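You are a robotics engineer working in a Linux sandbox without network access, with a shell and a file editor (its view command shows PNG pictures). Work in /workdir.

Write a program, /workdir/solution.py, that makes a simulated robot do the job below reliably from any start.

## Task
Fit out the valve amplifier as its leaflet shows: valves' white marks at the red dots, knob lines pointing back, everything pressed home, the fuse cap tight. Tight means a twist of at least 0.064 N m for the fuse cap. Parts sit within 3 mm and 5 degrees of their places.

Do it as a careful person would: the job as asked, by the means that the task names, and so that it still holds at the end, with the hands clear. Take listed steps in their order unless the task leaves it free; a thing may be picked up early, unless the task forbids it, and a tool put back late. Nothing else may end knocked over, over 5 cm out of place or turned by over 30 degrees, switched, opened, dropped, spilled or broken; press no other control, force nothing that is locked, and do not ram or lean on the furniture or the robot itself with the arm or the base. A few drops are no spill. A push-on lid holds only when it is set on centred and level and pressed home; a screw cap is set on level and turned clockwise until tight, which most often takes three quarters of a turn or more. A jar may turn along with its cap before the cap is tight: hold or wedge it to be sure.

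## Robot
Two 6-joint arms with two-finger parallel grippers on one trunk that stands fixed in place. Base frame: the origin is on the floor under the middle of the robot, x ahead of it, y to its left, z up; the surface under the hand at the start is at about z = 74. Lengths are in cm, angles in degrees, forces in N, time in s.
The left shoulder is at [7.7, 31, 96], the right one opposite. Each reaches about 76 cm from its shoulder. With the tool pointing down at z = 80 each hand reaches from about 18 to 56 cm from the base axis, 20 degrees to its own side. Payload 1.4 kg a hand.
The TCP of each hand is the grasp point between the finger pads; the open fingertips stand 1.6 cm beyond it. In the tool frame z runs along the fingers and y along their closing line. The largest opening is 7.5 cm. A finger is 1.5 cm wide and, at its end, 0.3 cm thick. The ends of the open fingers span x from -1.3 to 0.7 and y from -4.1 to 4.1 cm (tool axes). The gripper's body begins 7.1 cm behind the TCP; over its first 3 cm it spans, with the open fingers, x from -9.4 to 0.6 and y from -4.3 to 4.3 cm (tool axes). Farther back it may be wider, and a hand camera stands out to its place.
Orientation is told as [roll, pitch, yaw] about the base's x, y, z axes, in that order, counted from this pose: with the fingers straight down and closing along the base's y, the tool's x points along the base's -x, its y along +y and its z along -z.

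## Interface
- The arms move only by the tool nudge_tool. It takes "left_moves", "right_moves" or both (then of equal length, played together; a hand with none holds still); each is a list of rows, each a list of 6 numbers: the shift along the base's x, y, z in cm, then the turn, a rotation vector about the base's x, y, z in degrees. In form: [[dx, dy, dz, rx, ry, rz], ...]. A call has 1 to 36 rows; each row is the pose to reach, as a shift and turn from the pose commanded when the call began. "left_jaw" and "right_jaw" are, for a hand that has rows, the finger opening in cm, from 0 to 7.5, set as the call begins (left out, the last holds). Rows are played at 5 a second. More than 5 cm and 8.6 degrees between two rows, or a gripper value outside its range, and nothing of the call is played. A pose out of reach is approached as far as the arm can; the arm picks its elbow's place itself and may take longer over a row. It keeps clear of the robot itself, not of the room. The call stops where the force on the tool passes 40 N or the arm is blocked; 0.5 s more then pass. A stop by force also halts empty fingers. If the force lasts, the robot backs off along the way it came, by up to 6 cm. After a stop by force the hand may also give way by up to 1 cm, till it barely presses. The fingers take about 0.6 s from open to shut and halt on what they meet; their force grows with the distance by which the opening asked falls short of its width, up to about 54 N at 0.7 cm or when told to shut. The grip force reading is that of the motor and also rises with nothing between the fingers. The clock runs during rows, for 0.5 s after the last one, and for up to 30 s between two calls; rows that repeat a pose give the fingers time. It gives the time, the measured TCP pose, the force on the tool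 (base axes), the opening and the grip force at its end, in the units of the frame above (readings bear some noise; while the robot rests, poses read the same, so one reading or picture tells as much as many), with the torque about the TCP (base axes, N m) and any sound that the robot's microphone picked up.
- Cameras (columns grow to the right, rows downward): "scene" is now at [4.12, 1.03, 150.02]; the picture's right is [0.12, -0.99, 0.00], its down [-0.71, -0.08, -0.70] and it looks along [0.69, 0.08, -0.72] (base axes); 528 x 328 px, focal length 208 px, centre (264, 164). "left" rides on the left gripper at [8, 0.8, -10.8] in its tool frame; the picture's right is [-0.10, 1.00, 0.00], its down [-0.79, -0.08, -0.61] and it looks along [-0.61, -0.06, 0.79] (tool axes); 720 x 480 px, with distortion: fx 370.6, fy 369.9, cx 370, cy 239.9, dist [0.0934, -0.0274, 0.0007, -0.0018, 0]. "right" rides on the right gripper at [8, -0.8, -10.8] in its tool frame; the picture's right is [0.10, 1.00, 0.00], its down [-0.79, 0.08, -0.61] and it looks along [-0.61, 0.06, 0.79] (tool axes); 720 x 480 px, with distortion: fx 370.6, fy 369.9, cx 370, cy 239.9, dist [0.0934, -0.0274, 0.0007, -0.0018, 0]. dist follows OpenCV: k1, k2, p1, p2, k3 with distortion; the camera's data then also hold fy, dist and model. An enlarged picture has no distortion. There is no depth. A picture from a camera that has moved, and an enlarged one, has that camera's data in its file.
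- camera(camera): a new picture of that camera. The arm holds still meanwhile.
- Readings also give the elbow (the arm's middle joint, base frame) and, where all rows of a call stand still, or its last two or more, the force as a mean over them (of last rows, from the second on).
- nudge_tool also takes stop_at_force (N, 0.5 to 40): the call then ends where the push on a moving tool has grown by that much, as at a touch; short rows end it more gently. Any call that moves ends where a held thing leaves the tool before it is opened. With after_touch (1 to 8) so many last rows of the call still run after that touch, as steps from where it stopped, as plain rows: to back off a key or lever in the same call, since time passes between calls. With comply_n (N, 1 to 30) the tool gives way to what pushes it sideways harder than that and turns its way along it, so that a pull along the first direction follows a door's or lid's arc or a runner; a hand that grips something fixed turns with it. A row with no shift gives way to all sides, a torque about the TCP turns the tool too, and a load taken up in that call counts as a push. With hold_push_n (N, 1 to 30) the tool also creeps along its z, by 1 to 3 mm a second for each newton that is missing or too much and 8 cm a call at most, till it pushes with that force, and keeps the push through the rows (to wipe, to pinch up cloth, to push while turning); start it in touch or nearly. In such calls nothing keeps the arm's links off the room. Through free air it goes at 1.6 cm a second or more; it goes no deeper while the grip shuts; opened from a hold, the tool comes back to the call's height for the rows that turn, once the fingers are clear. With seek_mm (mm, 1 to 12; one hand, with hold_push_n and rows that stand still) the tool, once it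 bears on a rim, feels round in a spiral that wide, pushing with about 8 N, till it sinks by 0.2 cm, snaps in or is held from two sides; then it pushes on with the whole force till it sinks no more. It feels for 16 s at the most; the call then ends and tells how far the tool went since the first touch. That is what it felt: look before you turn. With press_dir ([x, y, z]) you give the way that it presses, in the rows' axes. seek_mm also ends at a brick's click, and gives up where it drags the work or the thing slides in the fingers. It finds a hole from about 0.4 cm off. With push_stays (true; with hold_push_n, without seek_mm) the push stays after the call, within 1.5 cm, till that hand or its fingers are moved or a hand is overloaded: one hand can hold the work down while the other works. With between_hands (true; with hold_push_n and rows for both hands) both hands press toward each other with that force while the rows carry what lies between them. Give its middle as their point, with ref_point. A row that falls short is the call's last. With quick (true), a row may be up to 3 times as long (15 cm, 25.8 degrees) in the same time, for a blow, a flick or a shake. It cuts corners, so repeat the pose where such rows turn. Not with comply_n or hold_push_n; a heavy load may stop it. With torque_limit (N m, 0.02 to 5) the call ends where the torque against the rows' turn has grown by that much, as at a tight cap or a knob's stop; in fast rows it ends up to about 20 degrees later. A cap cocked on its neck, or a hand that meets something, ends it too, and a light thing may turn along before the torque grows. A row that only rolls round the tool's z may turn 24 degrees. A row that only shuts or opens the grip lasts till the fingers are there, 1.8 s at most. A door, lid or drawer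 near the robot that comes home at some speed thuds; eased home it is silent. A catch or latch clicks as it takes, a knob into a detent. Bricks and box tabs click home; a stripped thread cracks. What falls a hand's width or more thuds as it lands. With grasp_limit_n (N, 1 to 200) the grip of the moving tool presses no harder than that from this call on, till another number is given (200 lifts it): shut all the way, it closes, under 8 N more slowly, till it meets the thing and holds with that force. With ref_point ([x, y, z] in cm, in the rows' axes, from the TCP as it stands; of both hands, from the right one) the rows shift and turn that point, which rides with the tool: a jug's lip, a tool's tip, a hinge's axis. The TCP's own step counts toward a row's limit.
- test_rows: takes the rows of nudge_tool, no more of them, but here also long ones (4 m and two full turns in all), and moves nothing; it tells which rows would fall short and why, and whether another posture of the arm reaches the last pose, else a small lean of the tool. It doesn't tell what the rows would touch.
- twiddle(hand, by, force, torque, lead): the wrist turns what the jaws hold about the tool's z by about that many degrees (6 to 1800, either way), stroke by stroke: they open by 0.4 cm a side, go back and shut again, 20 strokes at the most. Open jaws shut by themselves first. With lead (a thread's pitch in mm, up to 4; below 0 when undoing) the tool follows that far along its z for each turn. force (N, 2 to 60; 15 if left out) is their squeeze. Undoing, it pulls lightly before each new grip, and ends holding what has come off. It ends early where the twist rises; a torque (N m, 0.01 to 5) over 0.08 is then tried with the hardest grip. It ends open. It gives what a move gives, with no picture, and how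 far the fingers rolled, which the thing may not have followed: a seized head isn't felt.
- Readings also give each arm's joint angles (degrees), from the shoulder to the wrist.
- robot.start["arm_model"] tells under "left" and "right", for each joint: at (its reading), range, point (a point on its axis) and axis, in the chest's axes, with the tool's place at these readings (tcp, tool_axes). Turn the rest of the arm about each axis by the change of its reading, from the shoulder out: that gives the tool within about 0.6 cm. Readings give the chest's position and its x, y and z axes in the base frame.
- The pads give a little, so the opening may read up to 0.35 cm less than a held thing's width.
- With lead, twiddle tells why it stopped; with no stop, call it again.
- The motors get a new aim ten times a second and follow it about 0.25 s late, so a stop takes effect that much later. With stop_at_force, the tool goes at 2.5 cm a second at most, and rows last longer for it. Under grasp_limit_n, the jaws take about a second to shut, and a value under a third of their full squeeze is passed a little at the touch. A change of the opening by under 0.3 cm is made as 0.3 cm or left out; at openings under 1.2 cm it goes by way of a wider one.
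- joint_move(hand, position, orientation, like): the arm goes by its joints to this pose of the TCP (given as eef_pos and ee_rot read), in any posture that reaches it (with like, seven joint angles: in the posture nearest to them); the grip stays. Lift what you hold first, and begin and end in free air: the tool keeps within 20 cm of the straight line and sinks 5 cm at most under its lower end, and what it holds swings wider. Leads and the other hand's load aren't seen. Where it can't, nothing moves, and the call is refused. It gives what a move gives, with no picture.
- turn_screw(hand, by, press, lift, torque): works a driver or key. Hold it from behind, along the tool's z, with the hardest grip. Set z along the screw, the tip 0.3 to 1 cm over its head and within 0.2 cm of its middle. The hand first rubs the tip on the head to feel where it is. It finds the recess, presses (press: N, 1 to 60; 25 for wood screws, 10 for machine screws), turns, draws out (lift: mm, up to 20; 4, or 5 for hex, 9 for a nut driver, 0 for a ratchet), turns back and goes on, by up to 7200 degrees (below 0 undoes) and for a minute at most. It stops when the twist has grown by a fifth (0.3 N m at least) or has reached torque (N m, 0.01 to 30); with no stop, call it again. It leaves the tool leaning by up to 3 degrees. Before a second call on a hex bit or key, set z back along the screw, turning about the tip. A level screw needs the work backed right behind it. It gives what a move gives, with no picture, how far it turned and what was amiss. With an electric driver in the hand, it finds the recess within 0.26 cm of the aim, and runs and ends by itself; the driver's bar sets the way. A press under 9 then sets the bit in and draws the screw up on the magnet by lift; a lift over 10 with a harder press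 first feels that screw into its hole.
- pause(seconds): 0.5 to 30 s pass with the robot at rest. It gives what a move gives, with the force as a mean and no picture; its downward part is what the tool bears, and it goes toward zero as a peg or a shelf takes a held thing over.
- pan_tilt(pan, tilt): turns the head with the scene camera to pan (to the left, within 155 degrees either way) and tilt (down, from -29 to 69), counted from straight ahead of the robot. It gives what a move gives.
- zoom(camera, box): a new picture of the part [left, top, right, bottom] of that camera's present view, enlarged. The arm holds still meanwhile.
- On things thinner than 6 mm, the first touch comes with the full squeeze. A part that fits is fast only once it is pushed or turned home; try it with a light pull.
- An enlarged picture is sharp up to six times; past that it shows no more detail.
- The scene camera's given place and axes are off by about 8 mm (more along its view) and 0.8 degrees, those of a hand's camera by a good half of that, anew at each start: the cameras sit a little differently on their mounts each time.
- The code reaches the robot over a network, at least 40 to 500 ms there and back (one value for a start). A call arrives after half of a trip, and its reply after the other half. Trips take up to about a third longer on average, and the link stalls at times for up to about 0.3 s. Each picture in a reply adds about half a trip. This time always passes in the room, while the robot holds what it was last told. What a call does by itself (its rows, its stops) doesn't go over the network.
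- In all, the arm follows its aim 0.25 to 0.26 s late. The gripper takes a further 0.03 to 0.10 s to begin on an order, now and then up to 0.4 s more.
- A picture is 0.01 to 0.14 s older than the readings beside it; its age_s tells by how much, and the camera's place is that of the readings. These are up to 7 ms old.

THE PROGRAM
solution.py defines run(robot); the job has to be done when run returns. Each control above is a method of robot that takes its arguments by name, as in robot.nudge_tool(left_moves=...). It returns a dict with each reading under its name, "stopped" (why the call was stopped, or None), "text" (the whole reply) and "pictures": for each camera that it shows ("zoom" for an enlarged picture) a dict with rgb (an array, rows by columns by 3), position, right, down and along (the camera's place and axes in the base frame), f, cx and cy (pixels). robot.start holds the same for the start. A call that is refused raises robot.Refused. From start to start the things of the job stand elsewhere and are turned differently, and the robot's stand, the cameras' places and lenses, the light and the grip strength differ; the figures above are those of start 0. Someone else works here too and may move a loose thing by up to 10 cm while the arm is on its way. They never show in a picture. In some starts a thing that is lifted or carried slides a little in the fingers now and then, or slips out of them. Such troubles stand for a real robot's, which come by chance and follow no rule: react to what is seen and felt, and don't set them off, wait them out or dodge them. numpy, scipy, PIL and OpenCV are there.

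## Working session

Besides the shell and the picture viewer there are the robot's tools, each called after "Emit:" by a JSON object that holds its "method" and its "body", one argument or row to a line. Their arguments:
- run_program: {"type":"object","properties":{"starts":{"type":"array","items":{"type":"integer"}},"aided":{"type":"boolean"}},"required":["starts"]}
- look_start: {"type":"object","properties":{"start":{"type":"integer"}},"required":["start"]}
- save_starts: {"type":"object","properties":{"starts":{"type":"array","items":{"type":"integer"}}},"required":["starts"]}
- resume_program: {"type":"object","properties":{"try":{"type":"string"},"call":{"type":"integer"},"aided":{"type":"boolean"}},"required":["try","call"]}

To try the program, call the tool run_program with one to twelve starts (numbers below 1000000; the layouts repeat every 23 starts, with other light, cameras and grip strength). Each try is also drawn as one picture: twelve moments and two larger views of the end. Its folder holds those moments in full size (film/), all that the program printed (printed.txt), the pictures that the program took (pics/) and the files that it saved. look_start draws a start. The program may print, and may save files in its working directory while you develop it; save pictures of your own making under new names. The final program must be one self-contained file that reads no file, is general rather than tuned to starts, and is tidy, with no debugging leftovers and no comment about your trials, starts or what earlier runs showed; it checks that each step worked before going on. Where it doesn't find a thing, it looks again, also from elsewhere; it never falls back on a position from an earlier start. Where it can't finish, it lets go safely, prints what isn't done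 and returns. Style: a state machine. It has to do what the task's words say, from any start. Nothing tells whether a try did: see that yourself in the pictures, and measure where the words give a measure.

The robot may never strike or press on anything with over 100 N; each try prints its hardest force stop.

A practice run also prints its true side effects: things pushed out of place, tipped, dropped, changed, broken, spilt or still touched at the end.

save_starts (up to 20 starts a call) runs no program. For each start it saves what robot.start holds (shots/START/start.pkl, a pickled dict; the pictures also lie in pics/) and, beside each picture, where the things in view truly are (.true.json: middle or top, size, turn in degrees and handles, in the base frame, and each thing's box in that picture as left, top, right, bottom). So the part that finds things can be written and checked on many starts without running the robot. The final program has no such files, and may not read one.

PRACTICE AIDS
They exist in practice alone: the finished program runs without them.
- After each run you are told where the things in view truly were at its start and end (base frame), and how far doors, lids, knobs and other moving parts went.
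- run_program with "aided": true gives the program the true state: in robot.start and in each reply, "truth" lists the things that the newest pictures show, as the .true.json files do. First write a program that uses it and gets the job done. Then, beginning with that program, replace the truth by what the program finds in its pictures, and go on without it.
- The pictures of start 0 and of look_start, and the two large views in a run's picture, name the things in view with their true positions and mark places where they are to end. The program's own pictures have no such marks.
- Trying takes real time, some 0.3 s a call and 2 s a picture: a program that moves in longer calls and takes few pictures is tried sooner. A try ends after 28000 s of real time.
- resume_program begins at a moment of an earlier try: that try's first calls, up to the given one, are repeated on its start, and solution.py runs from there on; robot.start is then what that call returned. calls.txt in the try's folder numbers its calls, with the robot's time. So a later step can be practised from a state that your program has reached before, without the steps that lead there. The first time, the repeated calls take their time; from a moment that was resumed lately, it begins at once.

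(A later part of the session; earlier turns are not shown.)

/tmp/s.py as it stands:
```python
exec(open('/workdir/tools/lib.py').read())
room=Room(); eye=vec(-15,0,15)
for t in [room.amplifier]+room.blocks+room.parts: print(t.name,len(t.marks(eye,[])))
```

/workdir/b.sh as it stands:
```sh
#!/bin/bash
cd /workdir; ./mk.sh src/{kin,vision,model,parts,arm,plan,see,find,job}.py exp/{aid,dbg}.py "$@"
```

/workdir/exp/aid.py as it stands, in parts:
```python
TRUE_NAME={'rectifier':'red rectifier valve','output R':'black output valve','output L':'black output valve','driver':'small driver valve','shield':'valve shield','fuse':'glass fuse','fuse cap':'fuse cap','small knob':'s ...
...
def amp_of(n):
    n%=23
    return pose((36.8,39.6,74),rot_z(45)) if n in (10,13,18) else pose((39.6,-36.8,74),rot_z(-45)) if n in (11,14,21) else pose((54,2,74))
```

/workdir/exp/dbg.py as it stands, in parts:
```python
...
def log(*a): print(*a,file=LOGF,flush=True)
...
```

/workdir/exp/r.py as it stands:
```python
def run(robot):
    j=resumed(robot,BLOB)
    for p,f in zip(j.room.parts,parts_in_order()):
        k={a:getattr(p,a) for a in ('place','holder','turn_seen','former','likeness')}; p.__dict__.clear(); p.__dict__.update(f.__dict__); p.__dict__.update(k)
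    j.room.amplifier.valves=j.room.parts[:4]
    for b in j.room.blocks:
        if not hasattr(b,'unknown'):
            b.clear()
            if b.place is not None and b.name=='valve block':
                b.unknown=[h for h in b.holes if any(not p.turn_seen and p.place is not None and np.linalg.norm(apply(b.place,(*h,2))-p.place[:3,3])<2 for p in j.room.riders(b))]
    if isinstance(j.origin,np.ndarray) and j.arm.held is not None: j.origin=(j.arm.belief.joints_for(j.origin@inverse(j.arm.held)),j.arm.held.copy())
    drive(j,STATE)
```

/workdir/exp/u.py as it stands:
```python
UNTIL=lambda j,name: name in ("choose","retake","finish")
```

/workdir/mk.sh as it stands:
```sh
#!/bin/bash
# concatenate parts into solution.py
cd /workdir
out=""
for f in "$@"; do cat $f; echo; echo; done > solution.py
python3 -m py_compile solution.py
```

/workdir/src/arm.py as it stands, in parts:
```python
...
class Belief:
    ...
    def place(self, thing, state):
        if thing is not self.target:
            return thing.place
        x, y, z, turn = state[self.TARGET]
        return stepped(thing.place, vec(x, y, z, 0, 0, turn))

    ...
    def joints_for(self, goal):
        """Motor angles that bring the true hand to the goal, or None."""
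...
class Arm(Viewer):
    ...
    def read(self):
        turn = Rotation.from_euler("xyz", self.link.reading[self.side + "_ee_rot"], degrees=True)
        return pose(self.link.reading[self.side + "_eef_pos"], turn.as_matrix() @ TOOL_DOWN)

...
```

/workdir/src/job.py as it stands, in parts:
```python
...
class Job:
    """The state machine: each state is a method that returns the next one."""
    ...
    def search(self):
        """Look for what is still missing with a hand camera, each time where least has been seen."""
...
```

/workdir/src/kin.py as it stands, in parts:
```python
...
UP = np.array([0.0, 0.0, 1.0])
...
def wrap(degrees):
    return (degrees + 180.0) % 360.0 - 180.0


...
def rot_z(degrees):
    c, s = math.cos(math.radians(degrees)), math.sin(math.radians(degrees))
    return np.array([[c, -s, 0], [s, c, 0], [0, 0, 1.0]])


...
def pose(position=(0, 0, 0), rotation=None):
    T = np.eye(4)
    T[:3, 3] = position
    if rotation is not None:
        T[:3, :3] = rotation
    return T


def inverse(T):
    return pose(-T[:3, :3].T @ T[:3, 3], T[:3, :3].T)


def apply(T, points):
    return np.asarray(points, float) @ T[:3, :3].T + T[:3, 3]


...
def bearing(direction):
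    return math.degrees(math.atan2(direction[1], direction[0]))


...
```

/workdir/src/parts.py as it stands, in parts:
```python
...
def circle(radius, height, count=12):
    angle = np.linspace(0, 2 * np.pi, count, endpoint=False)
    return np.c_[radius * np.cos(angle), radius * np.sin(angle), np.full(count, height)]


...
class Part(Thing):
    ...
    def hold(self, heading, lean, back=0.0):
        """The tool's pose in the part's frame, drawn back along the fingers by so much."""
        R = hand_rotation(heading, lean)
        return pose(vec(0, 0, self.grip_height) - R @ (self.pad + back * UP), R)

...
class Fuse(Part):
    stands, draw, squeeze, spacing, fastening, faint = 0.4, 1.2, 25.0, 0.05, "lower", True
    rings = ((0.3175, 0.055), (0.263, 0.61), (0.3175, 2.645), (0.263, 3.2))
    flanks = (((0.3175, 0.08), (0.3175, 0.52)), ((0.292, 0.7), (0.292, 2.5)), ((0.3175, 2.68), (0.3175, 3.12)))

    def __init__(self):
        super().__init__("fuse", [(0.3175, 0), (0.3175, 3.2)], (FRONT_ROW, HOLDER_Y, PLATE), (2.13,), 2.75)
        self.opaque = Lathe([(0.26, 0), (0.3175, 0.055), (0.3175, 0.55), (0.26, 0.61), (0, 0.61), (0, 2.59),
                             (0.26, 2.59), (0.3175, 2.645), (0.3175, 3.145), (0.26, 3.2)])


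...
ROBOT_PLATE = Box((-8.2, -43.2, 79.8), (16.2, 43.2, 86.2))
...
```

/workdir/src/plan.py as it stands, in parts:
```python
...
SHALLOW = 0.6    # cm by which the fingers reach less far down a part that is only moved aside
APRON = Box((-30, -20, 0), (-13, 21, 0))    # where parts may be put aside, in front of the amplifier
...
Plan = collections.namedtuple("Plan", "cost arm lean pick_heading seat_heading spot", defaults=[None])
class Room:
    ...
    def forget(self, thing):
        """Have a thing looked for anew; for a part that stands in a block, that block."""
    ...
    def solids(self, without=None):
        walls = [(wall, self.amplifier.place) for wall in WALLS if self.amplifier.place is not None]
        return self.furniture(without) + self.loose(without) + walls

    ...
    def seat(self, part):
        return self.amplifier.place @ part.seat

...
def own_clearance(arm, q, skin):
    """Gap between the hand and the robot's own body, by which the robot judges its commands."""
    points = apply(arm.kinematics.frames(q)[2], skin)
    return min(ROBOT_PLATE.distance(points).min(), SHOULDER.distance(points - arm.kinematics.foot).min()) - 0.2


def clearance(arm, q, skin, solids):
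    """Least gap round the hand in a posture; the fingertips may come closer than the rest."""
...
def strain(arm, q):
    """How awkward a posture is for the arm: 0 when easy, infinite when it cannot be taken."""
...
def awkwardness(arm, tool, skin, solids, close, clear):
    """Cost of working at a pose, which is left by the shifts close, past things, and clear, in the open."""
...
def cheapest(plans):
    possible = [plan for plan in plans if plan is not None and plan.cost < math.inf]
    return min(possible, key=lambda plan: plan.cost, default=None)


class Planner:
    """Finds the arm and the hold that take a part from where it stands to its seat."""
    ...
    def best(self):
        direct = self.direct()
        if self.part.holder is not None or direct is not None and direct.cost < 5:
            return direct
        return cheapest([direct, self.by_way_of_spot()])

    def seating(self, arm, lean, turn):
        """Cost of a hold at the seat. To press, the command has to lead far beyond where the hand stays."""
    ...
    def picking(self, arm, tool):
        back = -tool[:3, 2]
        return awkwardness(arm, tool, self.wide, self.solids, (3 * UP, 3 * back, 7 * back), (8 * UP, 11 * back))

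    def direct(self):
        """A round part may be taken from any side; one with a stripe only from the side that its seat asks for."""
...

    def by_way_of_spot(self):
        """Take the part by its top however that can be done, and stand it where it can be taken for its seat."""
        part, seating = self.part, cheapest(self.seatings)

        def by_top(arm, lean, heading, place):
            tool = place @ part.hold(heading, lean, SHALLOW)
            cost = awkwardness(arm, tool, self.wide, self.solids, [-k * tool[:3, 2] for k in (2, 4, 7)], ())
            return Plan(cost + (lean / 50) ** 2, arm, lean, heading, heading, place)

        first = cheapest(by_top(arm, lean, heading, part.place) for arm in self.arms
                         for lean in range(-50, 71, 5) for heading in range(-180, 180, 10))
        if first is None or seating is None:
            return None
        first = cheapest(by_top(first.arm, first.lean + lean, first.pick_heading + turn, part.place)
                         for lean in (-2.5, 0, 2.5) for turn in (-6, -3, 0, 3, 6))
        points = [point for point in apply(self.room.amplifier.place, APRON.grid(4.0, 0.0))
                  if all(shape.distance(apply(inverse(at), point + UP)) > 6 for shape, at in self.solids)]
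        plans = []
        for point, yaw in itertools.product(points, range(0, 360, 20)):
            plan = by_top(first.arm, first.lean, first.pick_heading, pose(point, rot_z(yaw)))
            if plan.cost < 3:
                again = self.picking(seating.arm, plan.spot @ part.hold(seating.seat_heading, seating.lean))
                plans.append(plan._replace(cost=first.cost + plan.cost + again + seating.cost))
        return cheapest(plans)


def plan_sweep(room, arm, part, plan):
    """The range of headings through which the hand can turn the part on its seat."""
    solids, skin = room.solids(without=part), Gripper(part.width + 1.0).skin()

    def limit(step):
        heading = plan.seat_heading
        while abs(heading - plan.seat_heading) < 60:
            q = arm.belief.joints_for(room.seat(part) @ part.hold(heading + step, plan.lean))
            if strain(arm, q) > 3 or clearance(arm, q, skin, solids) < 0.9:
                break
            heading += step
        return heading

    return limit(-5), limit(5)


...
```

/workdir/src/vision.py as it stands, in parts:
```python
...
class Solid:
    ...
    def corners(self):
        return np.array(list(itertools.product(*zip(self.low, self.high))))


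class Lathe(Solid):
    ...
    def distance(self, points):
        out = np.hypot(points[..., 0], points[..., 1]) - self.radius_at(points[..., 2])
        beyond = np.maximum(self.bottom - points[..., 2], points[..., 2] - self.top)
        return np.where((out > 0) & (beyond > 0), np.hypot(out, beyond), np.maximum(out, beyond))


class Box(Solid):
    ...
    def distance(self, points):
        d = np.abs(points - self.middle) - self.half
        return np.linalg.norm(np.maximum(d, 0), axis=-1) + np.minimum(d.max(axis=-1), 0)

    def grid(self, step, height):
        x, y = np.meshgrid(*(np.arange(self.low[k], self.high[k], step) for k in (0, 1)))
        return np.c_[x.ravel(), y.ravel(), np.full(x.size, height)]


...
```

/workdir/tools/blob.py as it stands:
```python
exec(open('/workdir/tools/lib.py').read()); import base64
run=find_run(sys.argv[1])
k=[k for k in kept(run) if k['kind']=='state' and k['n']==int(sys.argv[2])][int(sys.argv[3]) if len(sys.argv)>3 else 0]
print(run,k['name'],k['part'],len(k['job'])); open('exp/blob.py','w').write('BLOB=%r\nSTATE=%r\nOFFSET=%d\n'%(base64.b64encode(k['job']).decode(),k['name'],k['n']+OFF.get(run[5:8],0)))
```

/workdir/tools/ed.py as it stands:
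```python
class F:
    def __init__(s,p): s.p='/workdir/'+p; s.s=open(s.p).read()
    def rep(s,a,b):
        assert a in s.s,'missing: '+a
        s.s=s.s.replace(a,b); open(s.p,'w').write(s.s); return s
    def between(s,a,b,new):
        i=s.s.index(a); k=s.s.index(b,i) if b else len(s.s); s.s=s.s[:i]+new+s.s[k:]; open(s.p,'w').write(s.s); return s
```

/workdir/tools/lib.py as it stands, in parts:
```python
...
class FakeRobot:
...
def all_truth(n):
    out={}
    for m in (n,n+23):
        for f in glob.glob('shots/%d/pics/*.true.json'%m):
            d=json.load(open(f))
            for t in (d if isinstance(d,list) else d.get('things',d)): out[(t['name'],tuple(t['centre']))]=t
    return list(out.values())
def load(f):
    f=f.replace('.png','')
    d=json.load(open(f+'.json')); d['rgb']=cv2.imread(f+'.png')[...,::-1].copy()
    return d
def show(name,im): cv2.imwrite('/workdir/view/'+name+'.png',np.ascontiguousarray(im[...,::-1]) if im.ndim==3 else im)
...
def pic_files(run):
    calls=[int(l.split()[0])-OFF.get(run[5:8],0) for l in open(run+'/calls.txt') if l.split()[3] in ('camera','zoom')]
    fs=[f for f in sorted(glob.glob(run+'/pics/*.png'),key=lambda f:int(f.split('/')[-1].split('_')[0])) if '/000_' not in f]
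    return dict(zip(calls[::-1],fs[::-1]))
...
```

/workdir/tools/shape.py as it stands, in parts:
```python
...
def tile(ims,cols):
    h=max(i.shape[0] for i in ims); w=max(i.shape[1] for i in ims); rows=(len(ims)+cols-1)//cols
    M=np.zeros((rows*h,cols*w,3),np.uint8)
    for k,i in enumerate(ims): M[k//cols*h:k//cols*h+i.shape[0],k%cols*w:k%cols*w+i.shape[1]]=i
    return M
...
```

```bash
cd /workdir && cat tools/lib.py | head -40; grep "outlook" runs/053_start130/log.txt | awk -F'#' '{split($2,a," "); if (a[1]>257) print}' | head -12
```

```text
import sys,json,glob,pickle,os,time
from scipy import optimize
os.chdir('/workdir')
for f in ('kin','vision','model','parts','arm','plan','see','find','job'): exec(compile(open('src/%s.py'%f).read(),'src/%s.py'%f,'exec'))
exec(open('exp/aid.py').read())
np.set_printoptions(precision=2,suppress=True,linewidth=200)
class FakeRobot:
    def __init__(s,n): s.start=pickle.load(open('shots/%d/start.pkl'%n,'rb'))
def all_truth(n):
    out={}
    for m in (n,n+23):
        for f in glob.glob('shots/%d/pics/*.true.json'%m):
            d=json.load(open(f))
            for t in (d if isinstance(d,list) else d.get('things',d)): out[(t['name'],tuple(t['centre']))]=t
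    return list(out.values())
def load(f):
    f=f.replace('.png','')
    d=json.load(open(f+'.json')); d['rgb']=cv2.imread(f+'.png')[...,::-1].copy()
    return d
def show(name,im): cv2.imwrite('/workdir/view/'+name+'.png',np.ascontiguousarray(im[...,::-1]) if im.ndim==3 else im)
s_=open('tools/shape.py').read(); exec(s_[s_.index('def draw'):])
def kept(run):
    f=open(run+'/keep.pkl','rb'); out=[]
    while True:
        try: out.append(pickle.load(f))
        except EOFError: break
    return out[0] if len(out)==1 and isinstance(out[0],list) else out
class _U(pickle.Unpickler):
    def persistent_load(s,n): return globals()[n]
def job_of(k):
    import io; j=_U(io.BytesIO(k['job'])).load(); j.link.reading=k.get('reading'); j.room.amplifier.valves=j.room.parts[:4]; return j
def views_of(run,k):
    f=pic_files(run); return [View(load(f[n])) for n in k['ns']]
def view_of(run,k):
    return View(load(pic_files(run)[k['n']]))
OFF={'021':113}
def pic_files(run):
    calls=[int(l.split()[0])-OFF.get(run[5:8],0) for l in open(run+'/calls.txt') if l.split()[3] in ('camera','zoom')]
    fs=[f for f in sorted(glob.glob(run+'/pics/*.png'),key=lambda f:int(f.split('/')[-1].split('_')[0])) if '/000_' not in f]
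    return dict(zip(calls[::-1],fs[::-1]))
  #264 outlook scene eye=[  3.43  -0.75 148.89]
  #274 outlook left eye=[ 42.9   19.77 101.19]
  #283 outlook left eye=[ 42.91  19.74 100.82]
  #292 outlook left eye=[ 42.93  19.78 100.52]
  #301 outlook left eye=[ 42.93  19.81 100.5 ]
  #311 outlook right eye=[ 39.9  -13.73  97.41]
  #320 outlook right eye=[ 30.6  -18.08 100.34]
  #330 outlook left eye=[46.65 31.8  94.27]
  #340 outlook right eye=[ 34.19 -22.52 100.97]
  #350 outlook left eye=[ 42.82  19.78 101.06]
  #359 outlook left eye=[43.38 17.45 96.62]
  #369 outlook right eye=[ 30.86 -26.63 103.32]
```

```bash
cd /workdir && cat > /tmp/v.py <<'EOF'
exec(open('/workdir/tools/lib.py').read())
f=pic_files('runs/053_start130'); ims=[cv2.resize(load(f[n])['rgb'],(640,420),interpolation=cv2.INTER_AREA) for n in (264,274,330,359)]
print([load(f[n])['rgb'].shape for n in (264,274)])
show('a',tile(ims,2))
EOF
python3 /tmp/v.py
```

```text
[(328, 528, 3), (480, 720, 3)]
```

View /workdir/view/a.png

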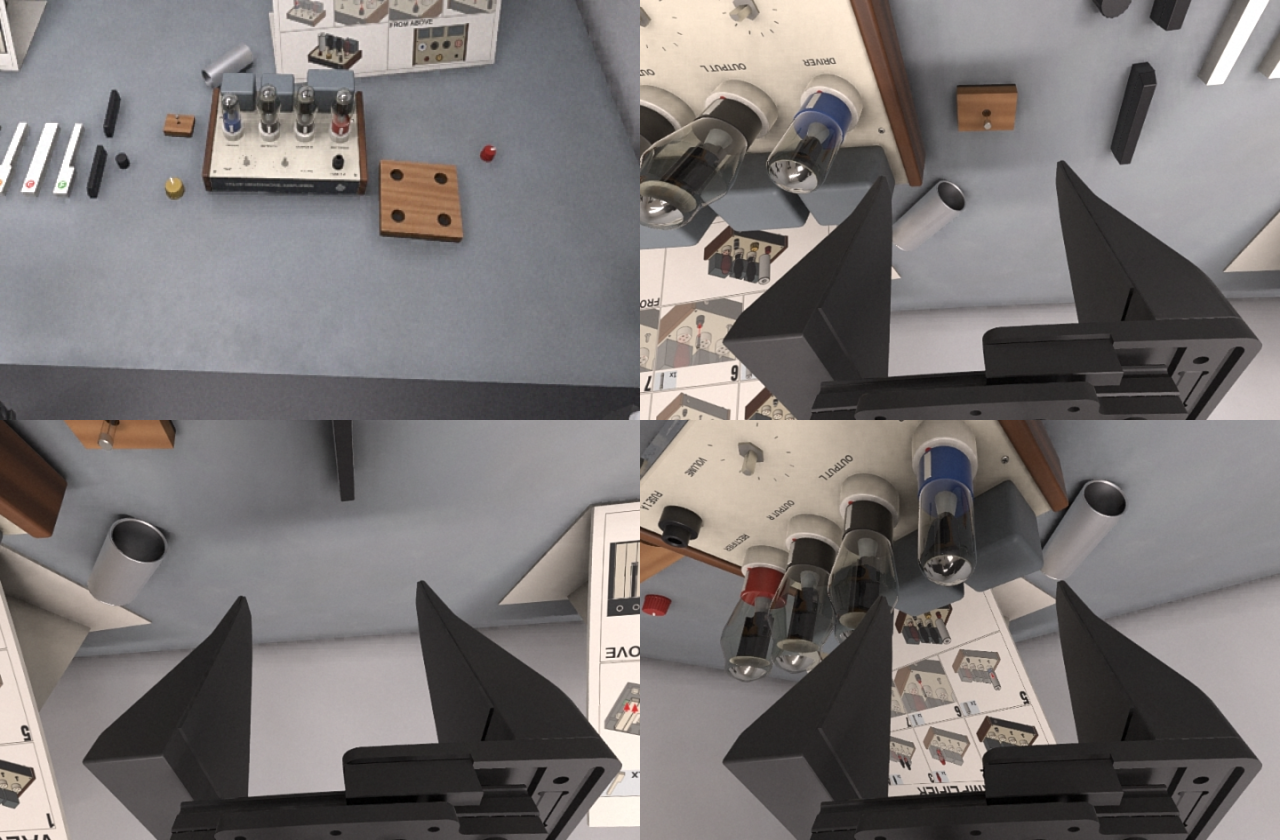

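```bash
cd /workdir && ls tools/; for f in tools/mc*.py; do echo "## $f"; cat $f; done | cut -c1-260
```

```text
arb.py
ba.py
bias.py
blob.py
brief.sh
cal_fuse.py
cal_knob.py
cal_valve.py
caprange.py
clr.py
common.py
ed.py
first.py
first2.py
first3.py
fit.py
g2.py
glass.py
glass2.py
ins.py
kcal.py
kcal2.py
kcal3.py
kcal4.py
kcal5.py
kcal6.py
kdata.py
kpic.py
kpress.py
kyaw.py
lib.py
mc.py
mc2.py
mc3.py
mc4.py
meas.py
mont.py
parts1.py
parts2.py
pics.py
plans.py
plot5.py
seg.sh
shape.py
stiff.py
sum.py
under.py
## tools/mc.py
exec(open('/workdir/tools/lib.py').read())
rng=np.random.default_rng(int(sys.argv[1])); runs={}
for r in sorted(glob.glob('runs/04[459]*')+glob.glob('runs/05[0-9]*')): runs[int(r.split('start')[1])%23]=r
for lay in map(int,sys.argv[2:]):
    run=runs[lay]; K=kept(run); rd=[x for x in K if x.get('reading')][-1]['reading']; done=set()
    for k in K:
        if k['kind']=='state' and k['name']=='approach' and k['part'] in('shield','fuse cap','small knob','large knob') and k['part'] not in done:
            done.add(k['part']); j=job_of(k); j.link.reading=rd; part=j.part; home=part.place.copy(); out=[]; n=0
            while n<5:
                a=rng.uniform(0,360); d=rng.uniform(5,10)
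                part.place=shifted(home,rot_z(a)@vec(d,0,0))@pose(rotation=rot_z(rng.uniform(-20,20)))
                if min(s.distance(apply(inverse(at),part.place[:3,3]+UP*0.8)) for s,at in j.room.solids(part))<part.body.radius+1.0: continue
                n+=1; p=Planner(j.room,j.arms,part).best()
                if p is None or p.cost>12: out.append('%s%s/%s'%('NONE' if p is None else 'c%.0f'%p.cost,part.place[:2,3].round(0),apply(inverse(j.room.amplifier.place),part.place[:3,3])[:2].round(0)))
            if out: print(lay,part.name,home[:2,3].round(0),*out,flush=True)
## tools/mc2.py
exec(open('/workdir/tools/lib.py').read())
runs={}
for r in sorted(glob.glob('runs/04[459]*')+glob.glob('runs/05[0-9]*')): runs[int(r.split('start')[1])%23]=r
for lay,name,xy in ((5,'shield',(75,20)),(17,'shield',(75,24)),(19,'shield',(73,9)),(21,'shield',(62,-43)),(10,'large knob',(20,40)),(10,'fuse cap',(13,42)),(10,'large knob',(15,41)),(13,'large knob',(16,38)),(18,'large knob',(18,32)),(21,'small knob',(8,-40))
    K=kept(runs[lay]); rd=[x for x in K if x.get('reading')][-1]['reading']
    k=[k for k in K if k['kind']=='state' and k['name']=='approach' and k['part']==name][0]
    j=job_of(k); j.link.reading=rd; part=j.part; part.place=pose((*xy,74)); P=Planner(j.room,j.arms,part); R=[]
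    for arm in j.arms:
        for lean in range(-60,91,10):
            for heading in range(-180,180,10):
                tool=part.place@part.hold(heading,lean,SHALLOW); q=arm.belief.joints_for(tool)
                if strain(arm,q)<math.inf:
                    g=min(clearance(arm,q,P.wide,P.solids),9); g2=clearance(arm,q,P.wide,P.solids[:-2])
                    R.append((round(float(g),2),round(float(g2),2),round(float(own_clearance(arm,q,P.wide)),2),arm.side[0],lean,heading,round(float(strain(arm,q)),1)))
    print(lay,name,xy,len(R),sorted(R)[::-1][:3])
## tools/mc3.py
s_=open('/workdir/tools/mc2.py').read()
exec(s_[:s_.index("    for arm in j.arms")]+'''    t=time.time(); p=P.best(); print(lay,name,xy,p and (p.arm.side,p.lean,p.pick_heading,round(float(p.cost),1),None if p.spot is None else p.spot[:2,3]),'%.0fs'%(time.time()-t))
''')
## tools/mc4.py
exec(open('/workdir/tools/lib.py').read())
runs={}
for r in sorted(glob.glob('runs/04[459]*')+glob.glob('runs/05[0-9]*')): runs[int(r.split('start')[1])%23]=r
class FO(Outlook):
    def __init__(s,viewer,camera,room): s.viewer,s.view,s.room,s.camera=viewer,viewer.lens,room,camera; s.eye,s.back=camera[:3,3],inverse(camera)
for lay,name,pts in ((10,'large knob',[(20,40),(18,32),(17,26),(12,44),(18,36)]),(10,'fuse cap',[(13,42),(10,44),(5,46),(4,52)]),(13,'large knob',[(12,43),(10,45),(20,39)]),(21,'small knob',[(10,-43),(5,-45),(3,-48),(18,-40)])):
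    K=kept(runs[lay]); rd=[x for x in K if x.get('reading')][-1]['reading']
    k=[k for k in K if k['kind']=='state' and k['name']=='approach' and k['part']==name][0]
    j=job_of(k); j.link.reading=rd; part=j.part; room=j.room; room.forget(part); cov=Coverage(room)
    for a in j.arms: rd[a.side+'_opening']=7.5
    cov.note(FO(j.head,j.head.camera,room),[l for a in j.arms for l in a.limbs()]); first={}; spots=[]
    while cov.looks<=14:
        spot=cov.next_spot(); arm,goal=plan_view(room,j.arms,spot,30,0,0,lambda eye:10*cov.worth(spot,eye)); spots.append(tuple(spot[:2].round().astype(int).tolist())+(() if arm else ('x',)))
        if arm is None: continue
        o=FO(arm,goal@arm.mount,room); cov.note(o)
        for p in pts:
            P=vec(*p,74)+np.r_[circle(part.body.radius,0,8),circle(part.body.radius,1.9,8)]
            if o.sees(P).mean()>0.8: first.setdefault(p,[]).append(len(spots))
    print(lay,name,part.former[:2].round(),{p:first.get(p) for p in pts},spots)
```

```bash
cd /workdir && cat > tools/lay.py <<'EOF'
exec(open('/workdir/tools/lib.py').read())
NAMES=['valve block','fuse block','valve shield','fuse cap','large knob','small knob']
def layouts():
    if os.path.exists('tools/lay.pkl'): return pickle.load(open('tools/lay.pkl','rb'))
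    L={}
    for r in sorted(glob.glob('runs/04[459]*')+glob.glob('runs/05[0-57]*'),reverse=True):
        n=int(r.split('start')[1])%23
        if n in L and len(L[n])==6: continue
        d=L.setdefault(n,{}); A=inverse(amp_of(n))
        T=all_truth(n)
        import re
        for l in open(r+'/log.txt'):
            m=re.search(r'sight (small knob|large knob|fuse cap|shield) .* T\(([^)]*)\)/(-?\d+)',l)
            if m: T.append(dict(name=TRUE_NAME[m[1]],centre=[float(x) for x in m[2].split(',')],yaw=int(m[3])-90))
        for t in T:
            if t['name'] in NAMES and t['name'] not in d: d[t['name']]=A@pose((*t['centre'][:2],74),rot_z(t['yaw']+90))
    pickle.dump(L,open('tools/lay.pkl','wb')); return L
if __name__=='__main__' and 'lay.py' in sys.argv[0]:
    L=layouts()
    for n in sorted(L): print('%2d %3d'%(n,bearing(amp_of(n)[:3,0])),' | '.join('%5.1f %5.1f %4.0f'%(*L[n][k][:2,3],bearing(L[n][k][:3,0])) if k in L[n] else '   -   ' for k in NAMES))
EOF
python3 tools/lay.py
```

```text
 0   0  -6.2 -23.1    8 |   0.7  22.8    0 |   8.6  24.3  -22 | -12.5  22.3  -21 | -17.1  13.9   39 |   3.2 -37.2   -6
 1   0    -    |  -2.7  18.5   28 |   7.9  19.6  -27 | -12.3  18.7   -9 | -14.1  13.9   33 | -12.8 -33.3  -72
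 2   0  -4.9 -23.8   14 |   2.9  19.5  -27 |   9.8  19.8  -12 | -16.6  18.3   28 |  -4.7  18.7   61 |   2.8 -36.0  -73
 3   0  -4.5 -23.6   -8 |   0.0  19.7    4 |   7.5  23.5   -5 |   1.1  25.5   29 | -10.2  18.9   52 |  -4.4 -37.7  -74
 4   0    -    |   1.3  24.6   23 |   8.4  19.6  -16 | -18.5  18.9  -21 | -12.6  10.5   67 | -11.3 -28.0  -47
 5   0  -2.8 -24.7   -4 |  -0.4  19.3   -4 |  14.3  18.1   14 |  -0.3  27.4    7 | -17.7   8.3   51 |   3.4 -36.3  -67
 6   0  -2.3 -24.6   -1 |  -2.0  18.1    2 |   9.0  20.0   34 | -11.0  18.0  -28 | -18.0  15.2   42 | -18.0 -25.1  -17
 7   0    -    |   0.8  19.0   -2 |   8.3  20.7  -36 |  -5.6  19.3  -23 | -11.4  19.0   74 | -15.6 -30.9  -35
 8   0 -10.0 -22.7  -19 |   3.7  22.7   -1 |   9.6  18.5    1 | -13.5  23.4   26 | -12.6  16.9   82 |   4.8 -31.7   -2
 9   0  -4.4 -24.9    1 |   4.4  23.4   -7 |  10.9  22.3   20 |  -8.0  25.8   18 |  -9.4  19.4   34 | -15.1 -30.9  -64
10  45   8.9 -26.7  -11 |   5.3  17.7   19 |  12.8  16.9   14 |  -9.3  26.3  -19 | -16.8   8.9   40 | -14.4 -27.7  -16
11 -45  -5.9 -22.8   -6 |  -0.1  18.1   23 |  11.0  20.2    9 |  -6.6  24.0    6 | -15.4  18.0   76 |   5.0 -20.9  -53
12   0  -5.9 -23.9  -10 |  -5.0  17.9    6 |   9.1  17.5   -4 | -10.1  20.7  -38 | -12.1  12.8   78 | -10.0 -36.2   -6
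13  45   5.7 -24.0   -0 |   3.1  17.7   12 |   6.6  25.5   -7 |  -2.9  22.4  -31 |  -6.9  17.5   19 | -13.0 -24.3  -34
14 -45  -2.9 -23.1   -3 |    -    |   7.5  18.7  -21 | -14.6  21.9  -31 | -15.6   9.5   68 |  -1.8 -40.0  -32
15   0  -9.2 -21.9   -4 |    -    |  12.9  22.7   -4 |  -3.6  28.1   20 |  -8.3  18.4   27 |  -0.2 -34.8  -72
16   0    -    |  -0.7  20.3    1 |   6.9  21.1   18 | -11.3  27.6  -18 | -16.7  10.7   67 |  -2.7 -39.6  -30
17   0    -    |  -0.6  23.0    9 |  14.9  19.1    1 | -12.8  14.2   18 | -18.9  10.5   76 | -18.4 -21.5  -69
18  45   5.8 -27.2  -29 |   0.0  24.7  -32 |  17.7  16.0   25 |   2.5  15.9    1 | -13.0  11.0   51 | -12.2 -25.2  -19
19   0  -5.3 -23.1  -20 |    -    |  13.4  15.4    3 |  -1.7  27.1  -15 | -17.7  11.3   17 | -18.0 -34.7   -5
20   0 -11.2 -23.3    3 |   2.5  23.9   32 |  11.5  23.3   14 | -12.1  18.7   14 |  -6.9  19.0   12 | -12.4 -34.8    5
21 -45  12.2 -22.8   16 |    -    |  15.5  15.1    4 | -16.9  13.5  -30 | -12.9  18.5   18 | -25.8  19.7   66
22   0  -6.5 -21.9   -5 | -11.0  21.1  -22 |  12.4  21.4   27 |  -1.0  15.9   -4 | -18.0  12.1   20 |   7.6 -31.0  -65
```

```bash
cd /workdir && cat > tools/mc5.py <<'EOF'
exec(open('/workdir/tools/lib.py').read())
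RANGES=dict(vb=((-11,12),(-27.5,-21.5),(-30,20)),fb=((-11,5.5),(17.5,25),(-32,32)),sh=((6.5,18),(15,26),(-30,30)),cap=((-19,3),(13,28),(-30,30)),lk=((-19,-4),(8,20),(10,85)),sk=((-19,8),(-40,-21),(-75,5)))
def layout(seed):
    rng=np.random.default_rng(seed); stand=(45,-45,0)[seed%5 if seed%5<3 else seed%5-3]
    j=Job(FakeRobot(0)); room=j.room; A=room.amplifier.place=amp_of({45:10,-45:11,0:0}[stand]); P=room.parts
    for key,th in zip(RANGES,room.blocks+[P[4],P[6],P[8],P[7]]):
        for _ in range(1000):
            x,y,a=(rng.uniform(*r) for r in RANGES[key]); T=A@pose((x,y,0),rot_z(a))
            pts=apply(T,th.body.corners()*(1,1,0)+UP if th.angular else circle(th.body.radius,1))
            pts=np.r_[pts,(pts+np.roll(pts,2,0))/2,T[None,:3,3]+UP]
            if min(s.distance(apply(inverse(at),pts)).min() for s,at in room.solids(th))>1.8 and ROBOT_PLATE.distance(pts*(1,1,0)+83*UP).min()>1.0 and np.hypot(*T[:2,3])>39: break
        th.place=T
    vb=room.blocks[0].place
    for p,h,a in zip(P[:4],((3.6,3.6),(-3.6,3.6),(3.6,-3.6),(-3.6,-3.6)),(-20,30,-40,45)): p.place=vb@pose((*h,2),rot_z(a))
    P[5].place=room.blocks[1].place@pose((0,0,.4))
    return j,stand
if 'mc5' in sys.argv[0]:
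  for seed in range(int(sys.argv[1]),int(sys.argv[2])):
    j,stand=layout(seed); room=j.room; out=[]
    for part in room.parts:
        p=Planner(room,j.arms,part).best()
        if p is None or p.cost>9 or p.spot is not None: out.append('%s:%s%s%s'%(part.name,'NONE' if p is None else 'c%.0f'%p.cost,'*' if p and p.spot is not None else '',part.place[:2,3].round(0)))
        part.holder=room.amplifier; part.place=room.seat(part)
    print(seed,stand,*out,flush=True)
EOF
(OMP_NUM_THREADS=1 python3 tools/mc5.py 0 30 > /tmp/mc5a.txt 2>&1 &); (OMP_NUM_THREADS=1 python3 tools/mc5.py 30 60 > /tmp/mc5b.txt 2>&1 &); sleep 500; cat /tmp/mc5a.txt /tmp/mc5b.txt
```

```text
0 45 large knob:c5*[20. 37.]
1 -45 large knob:c2*[ 48. -22.]
2 0
3 45 fuse cap:c2*[15. 48.] small knob:c6*[67. 18.] large knob:c5*[21. 37.]
4 -45 large knob:c2*[ 43. -18.]
5 45 large knob:c5*[21. 38.]
6 -45
7 0
8 45 fuse cap:c2*[18. 45.] large knob:c4*[20. 36.]
9 -45 small knob:c2*[ 14. -47.]
10 45 driver:c34[64. 24.] large knob:c4*[20. 37.]
11 -45
12 0
13 45 small knob:c3*[51. 13.] large knob:c5*[20. 38.]
14 -45 large knob:c2*[ 45. -18.]
15 45 fuse:NONE[14. 48.] large knob:c4*[21. 36.]
16 -45 small knob:c2*[ 11. -50.]
17 0
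18 45 small knob:c3*[51.  4.] large knob:c6*[19. 38.]
19 -45
20 45 small knob:c4*[57.  5.] large knob:c4*[20. 36.]
21 -45 fuse cap:c3*[ 53. -27.]
22 0
23 45 large knob:c6*[19. 38.]
24 -45 small knob:c2*[  6. -47.]
25 45 large knob:NONE[19. 39.]
26 -45 small knob:c2*[ 16. -46.]
27 0
28 45 fuse cap:c2*[ 8. 50.] small knob:c4*[56.  6.] large knob:c3*[19. 50.]
29 -45
30 45 small knob:c4*[66. 19.] large knob:c5*[21. 37.]
31 -45 fuse cap:c2*[ 49. -23.]
32 0
33 45 fuse cap:c2*[20. 46.] large knob:c4*[20. 37.]
34 -45 small knob:c2*[ 13. -47.]
35 45 small knob:c3*[49.  3.] large knob:c4*[20. 36.]
36 -45
37 0
38 45 fuse cap:c2*[18. 48.] small knob:c4*[56.  8.] large knob:c4*[20. 36.]
39 -45
40 45 fuse cap:c2*[ 5. 47.] large knob:c3*[21. 49.]
41 -45 small knob:c2*[  8. -53.]
42 0
43 45 large knob:c4*[20. 36.]
44 -45
45 45 small knob:c4*[54.  3.] large knob:c4*[21. 36.]
46 -45
47 0
48 45 fuse cap:c2*[18. 47.] small knob:c3*[53.  9.] large knob:c5*[21. 38.]
49 -45
50 45 fuse cap:c2*[12. 49.] large knob:c3*[18. 49.]
51 -45 small knob:c2*[  8. -48.]
52 0
53 45 small knob:c31[53. -0.] large knob:c3*[18. 48.]
54 -45 small knob:c2*[  7. -46.]
55 45 small knob:c4*[51.  1.] large knob:c3*[21. 49.]
56 -45 large knob:c2*[ 44. -18.]
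57 0
58 45 large knob:c6*[21. 38.]
59 -45 small knob:c2*[  8. -57.]
```

```bash
cd /workdir && cat > /tmp/m.py <<'EOF'
s_=open('/workdir/tools/mc5.py').read(); exec(s_[:s_.index("if 'mc5'")])
def upto(seed,name):
    j,stand=layout(seed); room=j.room
    for part in room.parts:
        if part.name==name: return j,part
        part.holder=room.amplifier; part.place=room.seat(part)
def P(p): return p and (p.arm.side,p.lean,p.pick_heading,p.seat_heading,round(float(p.cost),1),None if p.spot is None else p.spot[:2,3])
j,part=upto(15,'fuse'); part.leans=range(-30,61,5); pl=Planner(j.room,j.arms,part); print('fuse',P(pl.best()),sorted({(s.lean) for s in pl.seatings if s.cost<20}))
for seed,name in ((25,'large knob'),(53,'small knob'),(15,'fuse')):
    j,part=upto(seed,name); pl=Planner(j.room,j.arms,part); R=[]
    print(seed,name,part.place[:2,3],bearing(part.place[:3,0]),[(b.name,b.place[:2,3]) for b in j.room.blocks],P(pl.direct()),P(pl.by_way_of_spot()))
    for arm in j.arms:
        for lean in range(-60,81,5):
            for heading in range(-180,180,10):
                tool=part.place@part.hold(heading,lean,SHALLOW*(name!='fuse')); q=arm.belief.joints_for(tool)
                if strain(arm,q)<math.inf:
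                    g=min(clearance(arm,q,pl.wide,pl.solids),9)
                    R.append((round(float(g),2),round(float(own_clearance(arm,q,pl.wide)),2),arm.side[0],lean,heading,round(float(strain(arm,q)),1)))
    print(len(R),sorted(R)[::-1][:6], [r for r in sorted(R,key=lambda r:-r[3]) if r[0]>.3][:4] if name=='fuse' else '')
j,part=upto(10,'driver'); pl=Planner(j.room,j.arms,part); p=pl.best(); print(P(p),part.place[:2,3],bearing(part.place[:3,0]))
tool=part.place@part.hold(p.pick_heading,p.lean); q=p.arm.belief.joints_for(tool); print(q,strain(p.arm,q),clearance(p.arm,q,pl.wide,pl.solids),pl.picking(p.arm,tool),pl.seating(p.arm,p.lean,p.seat_heading),p.arm.kinematics.limits.T,p.arm.kinematics.crank)
EOF
python3 /tmp/m.py
```

```text
fuse ('left', -25, 120, -90, 14.2, None) [-25, 15, 20, 25, 30, 35, 40, 45, 50, 55, 60]
25 large knob [19.26 38.98] 122.31595241208014 [('valve block', array([51.08, 14.99])), ('fuse block', array([24.03, 59.93]))] None None
540 [(0.55, 0.57, 'l', -40, -180, 0.7), (0.32, 0.32, 'l', -35, -180, 0.7), (0.06, 0.06, 'l', -30, -180, 0.7), (-0.05, 0.5, 'l', 0, -120, 0.5), (-0.05, 0.2, 'l', -20, -170, 0.6), (-0.05, 0.14, 'l', 0, -100, 0.5)] 
53 small knob [52.92 -0.3 ] 25.072937636831977 [('valve block', array([45.6 , 15.61])), ('fuse block', array([26.98, 55.64]))] ('left', 45, -70, -70, 30.9, None) None
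394 [(1.98, 32.22, 'r', -15, -110, 1.5), (1.98, 32.22, 'l', -15, 60, 1.6), (1.94, 32.28, 'r', -20, -110, 1.4), (1.94, 32.27, 'l', -20, 60, 1.5), (1.94, 23.99, 'r', -20, 120, 1.8), (1.94, 23.59, 'l', -20, -180, 3.0)] 
15 fuse [14.14 47.75] 22.359707310310238 [('valve block', array([56.27, 27.1 ])), ('fuse block', array([14.14, 47.75]))] None ('left', -5, 43, 43, 2.5, array([38.21, 12.73]))
532 [(1.35, 1.65, 'l', 0, 90, 0.4), (1.35, 1.65, 'l', 0, 80, 0.4), (1.35, 1.65, 'l', 0, 70, 0.4), (1.35, 1.65, 'l', 0, 60, 0.4), (1.35, 1.65, 'l', 0, 50, 0.4), (1.35, 1.65, 'l', 0, 40, 0.4)] [(0.36, 0.36, 'l', 5, 30, 0.4), (0.84, 0.84, 'l', 5, 40, 0.4), (0.84, 0.84, 'l', 5, 50, 0.4), (0.84, 0.84, 'l', 5, 60, 0.4)]
('left', 55, -50, -50, 34.0, None) [64.14 23.82] 101.42224426372654
[ 16.18  63.45  56.81  31.18 139.23  54.3 ] 1.5395368565862022 3.5214129785785495 2.018854192660362 32.00195119135664 [[-148.  -88.    2.  -88.    2. -118.]
 [ 173.  118.  175.   88.  178.  118.]] 13.76498122303336
```

```bash
cd /workdir && grep -h "^\[[0-9]*\] set_aside" runs/0[45]*/log.txt | awk '{print $3,$4}' | sed 's/ t=.*//' | sort | uniq -c; grep -h "^\[[0-9]*\] approach" runs/05*/log.txt | sed 's/.*approach //; s/ t=[0-9]* cpu=[0-9]*//' | awk -F'[(,]' '{n=$1; c=$6+0; if (c>m[n]) {m[n]=c; l[n]=$0}} END {for (n in m) print l[n]}'
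```

```text
      7 driver
     14 large knob
     13 shield
      5 small knob
fuse cap ('left', 40, -75, -20, 3.5, None)
rectifier ('left', 35, -10, -10, 1.3, None)
small knob ('left', 30, 30, 30, 3.5, None)
fuse ('left', 25, -30, -10, 3.3, None)
large knob ('left', -25, -150, -150, 6.4, array([42.67, 14.73]))
output L ('left', 45, -10, -10, 4.4, None)
shield ('left', 50, -15, -20, 2.6, None)
driver ('right', 25, 10, 10, 5.0, None)
output R ('right', 40, 0, 0, 1.9, None)
```

```bash
cd /workdir && cat > /tmp/e.py <<'EOF'
exec(open('/workdir/tools/ed.py').read())
s=open('/workdir/src/plan.py').read()
a=s.index('    def by_way_of_spot(self):'); b=s.index('def plan_sweep')
s=s[:a]+'''    def by_top(self, arm, lean, heading, place):
        """A hold on the top of the part while that stands at a place."""
        tool = place @ self.part.hold(heading, lean, SHALLOW)
        cost = awkwardness(arm, tool, self.wide, self.solids, [-k * tool[:3, 2] for k in (2, 4, 7)], ())
        return Plan(cost + (lean / 50) ** 2, arm, lean, heading, heading, place)

    def by_way_of_spot(self):
        """Take the part by its top however that can be done, and stand it where it can be taken for its seat."""
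        holds = [self.by_top(*hold, self.part.place)
                 for hold in itertools.product(self.arms, range(-50, 71, 5), range(-180, 180, 10))]
        while cheapest(holds) and cheapest(self.seatings):
            hold = cheapest(holds)
            plan = self.to_spot(cheapest(self.by_top(hold.arm, hold.lean + lean, hold.pick_heading + turn, hold.spot)
                                         for lean in (-2.5, 0, 2.5) for turn in (-6, -3, 0, 3, 6)))
            if plan is not None:
                return plan
            holds = [other for other in holds
                     if other.arm is not hold.arm or abs(wrap(other.pick_heading - hold.pick_heading)) > 30]
        return None

    def to_spot(self, hold):
        """The plan with the best spot for the part to be stood on in this hold, or None."""
        seating, plans = self.seatings[0], []
        points = [point for point in apply(self.room.amplifier.place, APRON.grid(4.0, 0.0))
                  if all(shape.distance(apply(inverse(at), point + UP)) > 6 for shape, at in self.solids)]
        for point, yaw in itertools.product(points, range(0, 360, 20)):
            plan = self.by_top(hold.arm, hold.lean, hold.pick_heading, pose(point, rot_z(yaw)))
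            if plan.cost < max(3.0, hold.cost + 1):
                again = self.picking(seating.arm, plan.spot @ self.part.hold(seating.seat_heading, seating.lean))
                plans.append(plan._replace(cost=hold.cost + plan.cost + again + seating.cost))
        return cheapest(plans)


'''+s[b:]
open('/workdir/src/plan.py','w').write(s)
F('src/parts.py').rep('''0.4, 1.2, 25.0, 0.05, "lower", True
''','''0.4, 1.2, 25.0, 0.05, "lower", True
    leans = range(-30, 56, 5)
''')
EOF
python3 /tmp/e.py; for s in 15 25 53 3 18; do ( time OMP_NUM_THREADS=1 python3 tools/mc5.py $s $((s+1)) ) 2>&1 | grep -v -e '^$' -e user -e sys; done
```

```text
15 45 fuse:c14[14. 48.] large knob:c4*[21. 36.]
real	0m18.303s
25 45 large knob:c10*[19. 39.]
real	0m16.353s
53 45 small knob:c4*[53. -0.] large knob:c3*[18. 48.]
real	0m26.776s
3 45 fuse cap:c2*[15. 48.] small knob:c6*[67. 18.] large knob:c5*[21. 37.]
real	0m25.348s
18 45 small knob:c3*[51.  4.] large knob:c6*[19. 38.]
real	0m22.391s
```

```bash
cd /workdir && cat > exp/mv.py <<'EOF'
_best=Planner.best; FORGET=[]
def best(s):
    if MOVES.get(s.part.name):
        x,y,yaws=MOVES[s.part.name].pop(0); plans=[]
        for arm,lean,heading in itertools.product(s.arms,range(-45,56,5),range(-180,180,15) if s.part.badge else (0,)):
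            a=min(s.by_top(arm,lean,heading,s.part.place@pose(rotation=rot_z(t))).cost+0*t for t in [0]) if s.part.badge else None
            opts=[(a,0)] if s.part.badge else [(s.by_top(arm,lean,h,s.part.place).cost,h) for h in range(-180,180,15)]
            a,h=min(opts)
            if a<math.inf:
                for yaw in yaws:
                    b=s.by_top(arm,lean,heading+h,pose((x,y,74),rot_z(yaw))); plans.append(b._replace(cost=a+b.cost))
        FORGET.append(s.part); return cheapest(plans)
    return _best(s)
Planner.best=best
_sa=Job.set_aside
def set_aside(j):
    r=_sa(j)
    while FORGET: p=FORGET.pop(); j.room.forget(p); p.former=None
    return r
Job.set_aside=set_aside
EOF
grep -h "choose" runs/057_start194/log.txt | tail -6; grep -h "choose" runs/057_start198/log.txt | tail -6;  echo 'MOVES={"fuse cap":[(17.5,46,range(0,360,15))],"small knob":[(53,0,range(15,40,5))]}
UNTIL=lambda j,name: name=="choose" and j.room.parts[7].holder is not None' > exp/u.py
```

```text
[302] choose shield t=393 cpu=67 
[337] choose fuse t=441 cpu=73 
[469] choose fuse cap t=666 cpu=81 
[485] choose small knob t=691 cpu=84 
[529] choose small knob t=751 cpu=89 
[559] choose large knob t=805 cpu=97 
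[240] choose driver t=373 cpu=73 
[289] choose shield t=437 cpu=78 
[340] choose fuse t=504 cpu=84 
[535] choose fuse cap t=805 cpu=90 
[540] choose small knob t=812 cpu=92 
[591] choose small knob t=883 cpu=97 
```

```bash
cd /workdir && python3 tools/blob.py 057:194 337 && ./b.sh exp/blob.py exp/u.py exp/mv.py exp/r.py
```

```text
runs/057_start194 search fuse 41013
```

Emit:
{"method": "resume_program", "body": {
  "try": "057_start194",
  "call": 337,
  "aided": true
}}

```text
start 194: the program ran to its end; ended at 896 s after 279 calls; force stops 0; side effects: none; picture: runs/059_start194/film.png
truly, at the start (base frame, cm): glass fuse middle [28.0, 55.9, 76.0], turned -26.0 degrees; small driver valve middle [61.1, 22.0, 79.0], turned -11.0 degrees; black output valve middle [57.0, 28.0, 79.9], turned -26.0 degrees; black output valve middle [67.0, 26.1, 79.9], turned -96.0 degrees; red rectifier valve middle [63.0, 32.0, 79.6], turned -76.0 degrees; valve shield middle [33.9, 60.6, 78.8], turned -31.0 degrees; small knob middle [46.2, 9.8, 74.9], turned -61.0 degrees; valve amplifier middle [36.8, 39.6, 79.7], turned -45.0 degrees; fuse block middle [28.0, 55.9, 74.8], turned -26.0 degrees; valve block middle [62.0, 27.0, 75.0], turned -56.0 degrees
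truly, at the end (base frame, cm): small driver valve middle [30.4, 45.7, 83.9], turned -45.0 degrees; black output valve middle [38.8, 37.2, 84.9], turned -45.0 degrees; black output valve middle [34.7, 41.3, 84.9], turned -45.0 degrees; red rectifier valve middle [42.9, 33.2, 84.6], turned -45.0 degrees; valve shield middle [30.4, 45.7, 84.0], turned -37.0 degrees; fuse cap middle [38.5, 29.3, 81.6], turned -82.0 degrees; small knob middle [28.1, 39.7, 80.4], turned -44.0 degrees; black key middle [10.0, 58.1, 75.3], turned -44.0 degrees; white f key middle [8.3, 63.4, 74.8], turned -46.0 degrees; white high c key middle [4.5, 67.2, 74.8], turned -46.0 degrees; black key middle [18.4, 66.5, 75.3], turned -43.0 degrees; white d key middle [0.6, 71.1, 74.8], turned -47.0 degrees; fuse block middle [27.9, 55.9, 74.8], turned -26.0 degrees; white a key middle [-3.2, 74.9, 74.8], turned -47.0 degrees; valve amplifier middle [36.8, 39.6, 79.7], turned -45.0 degrees
fuse cap: the fingers did not close on it
```

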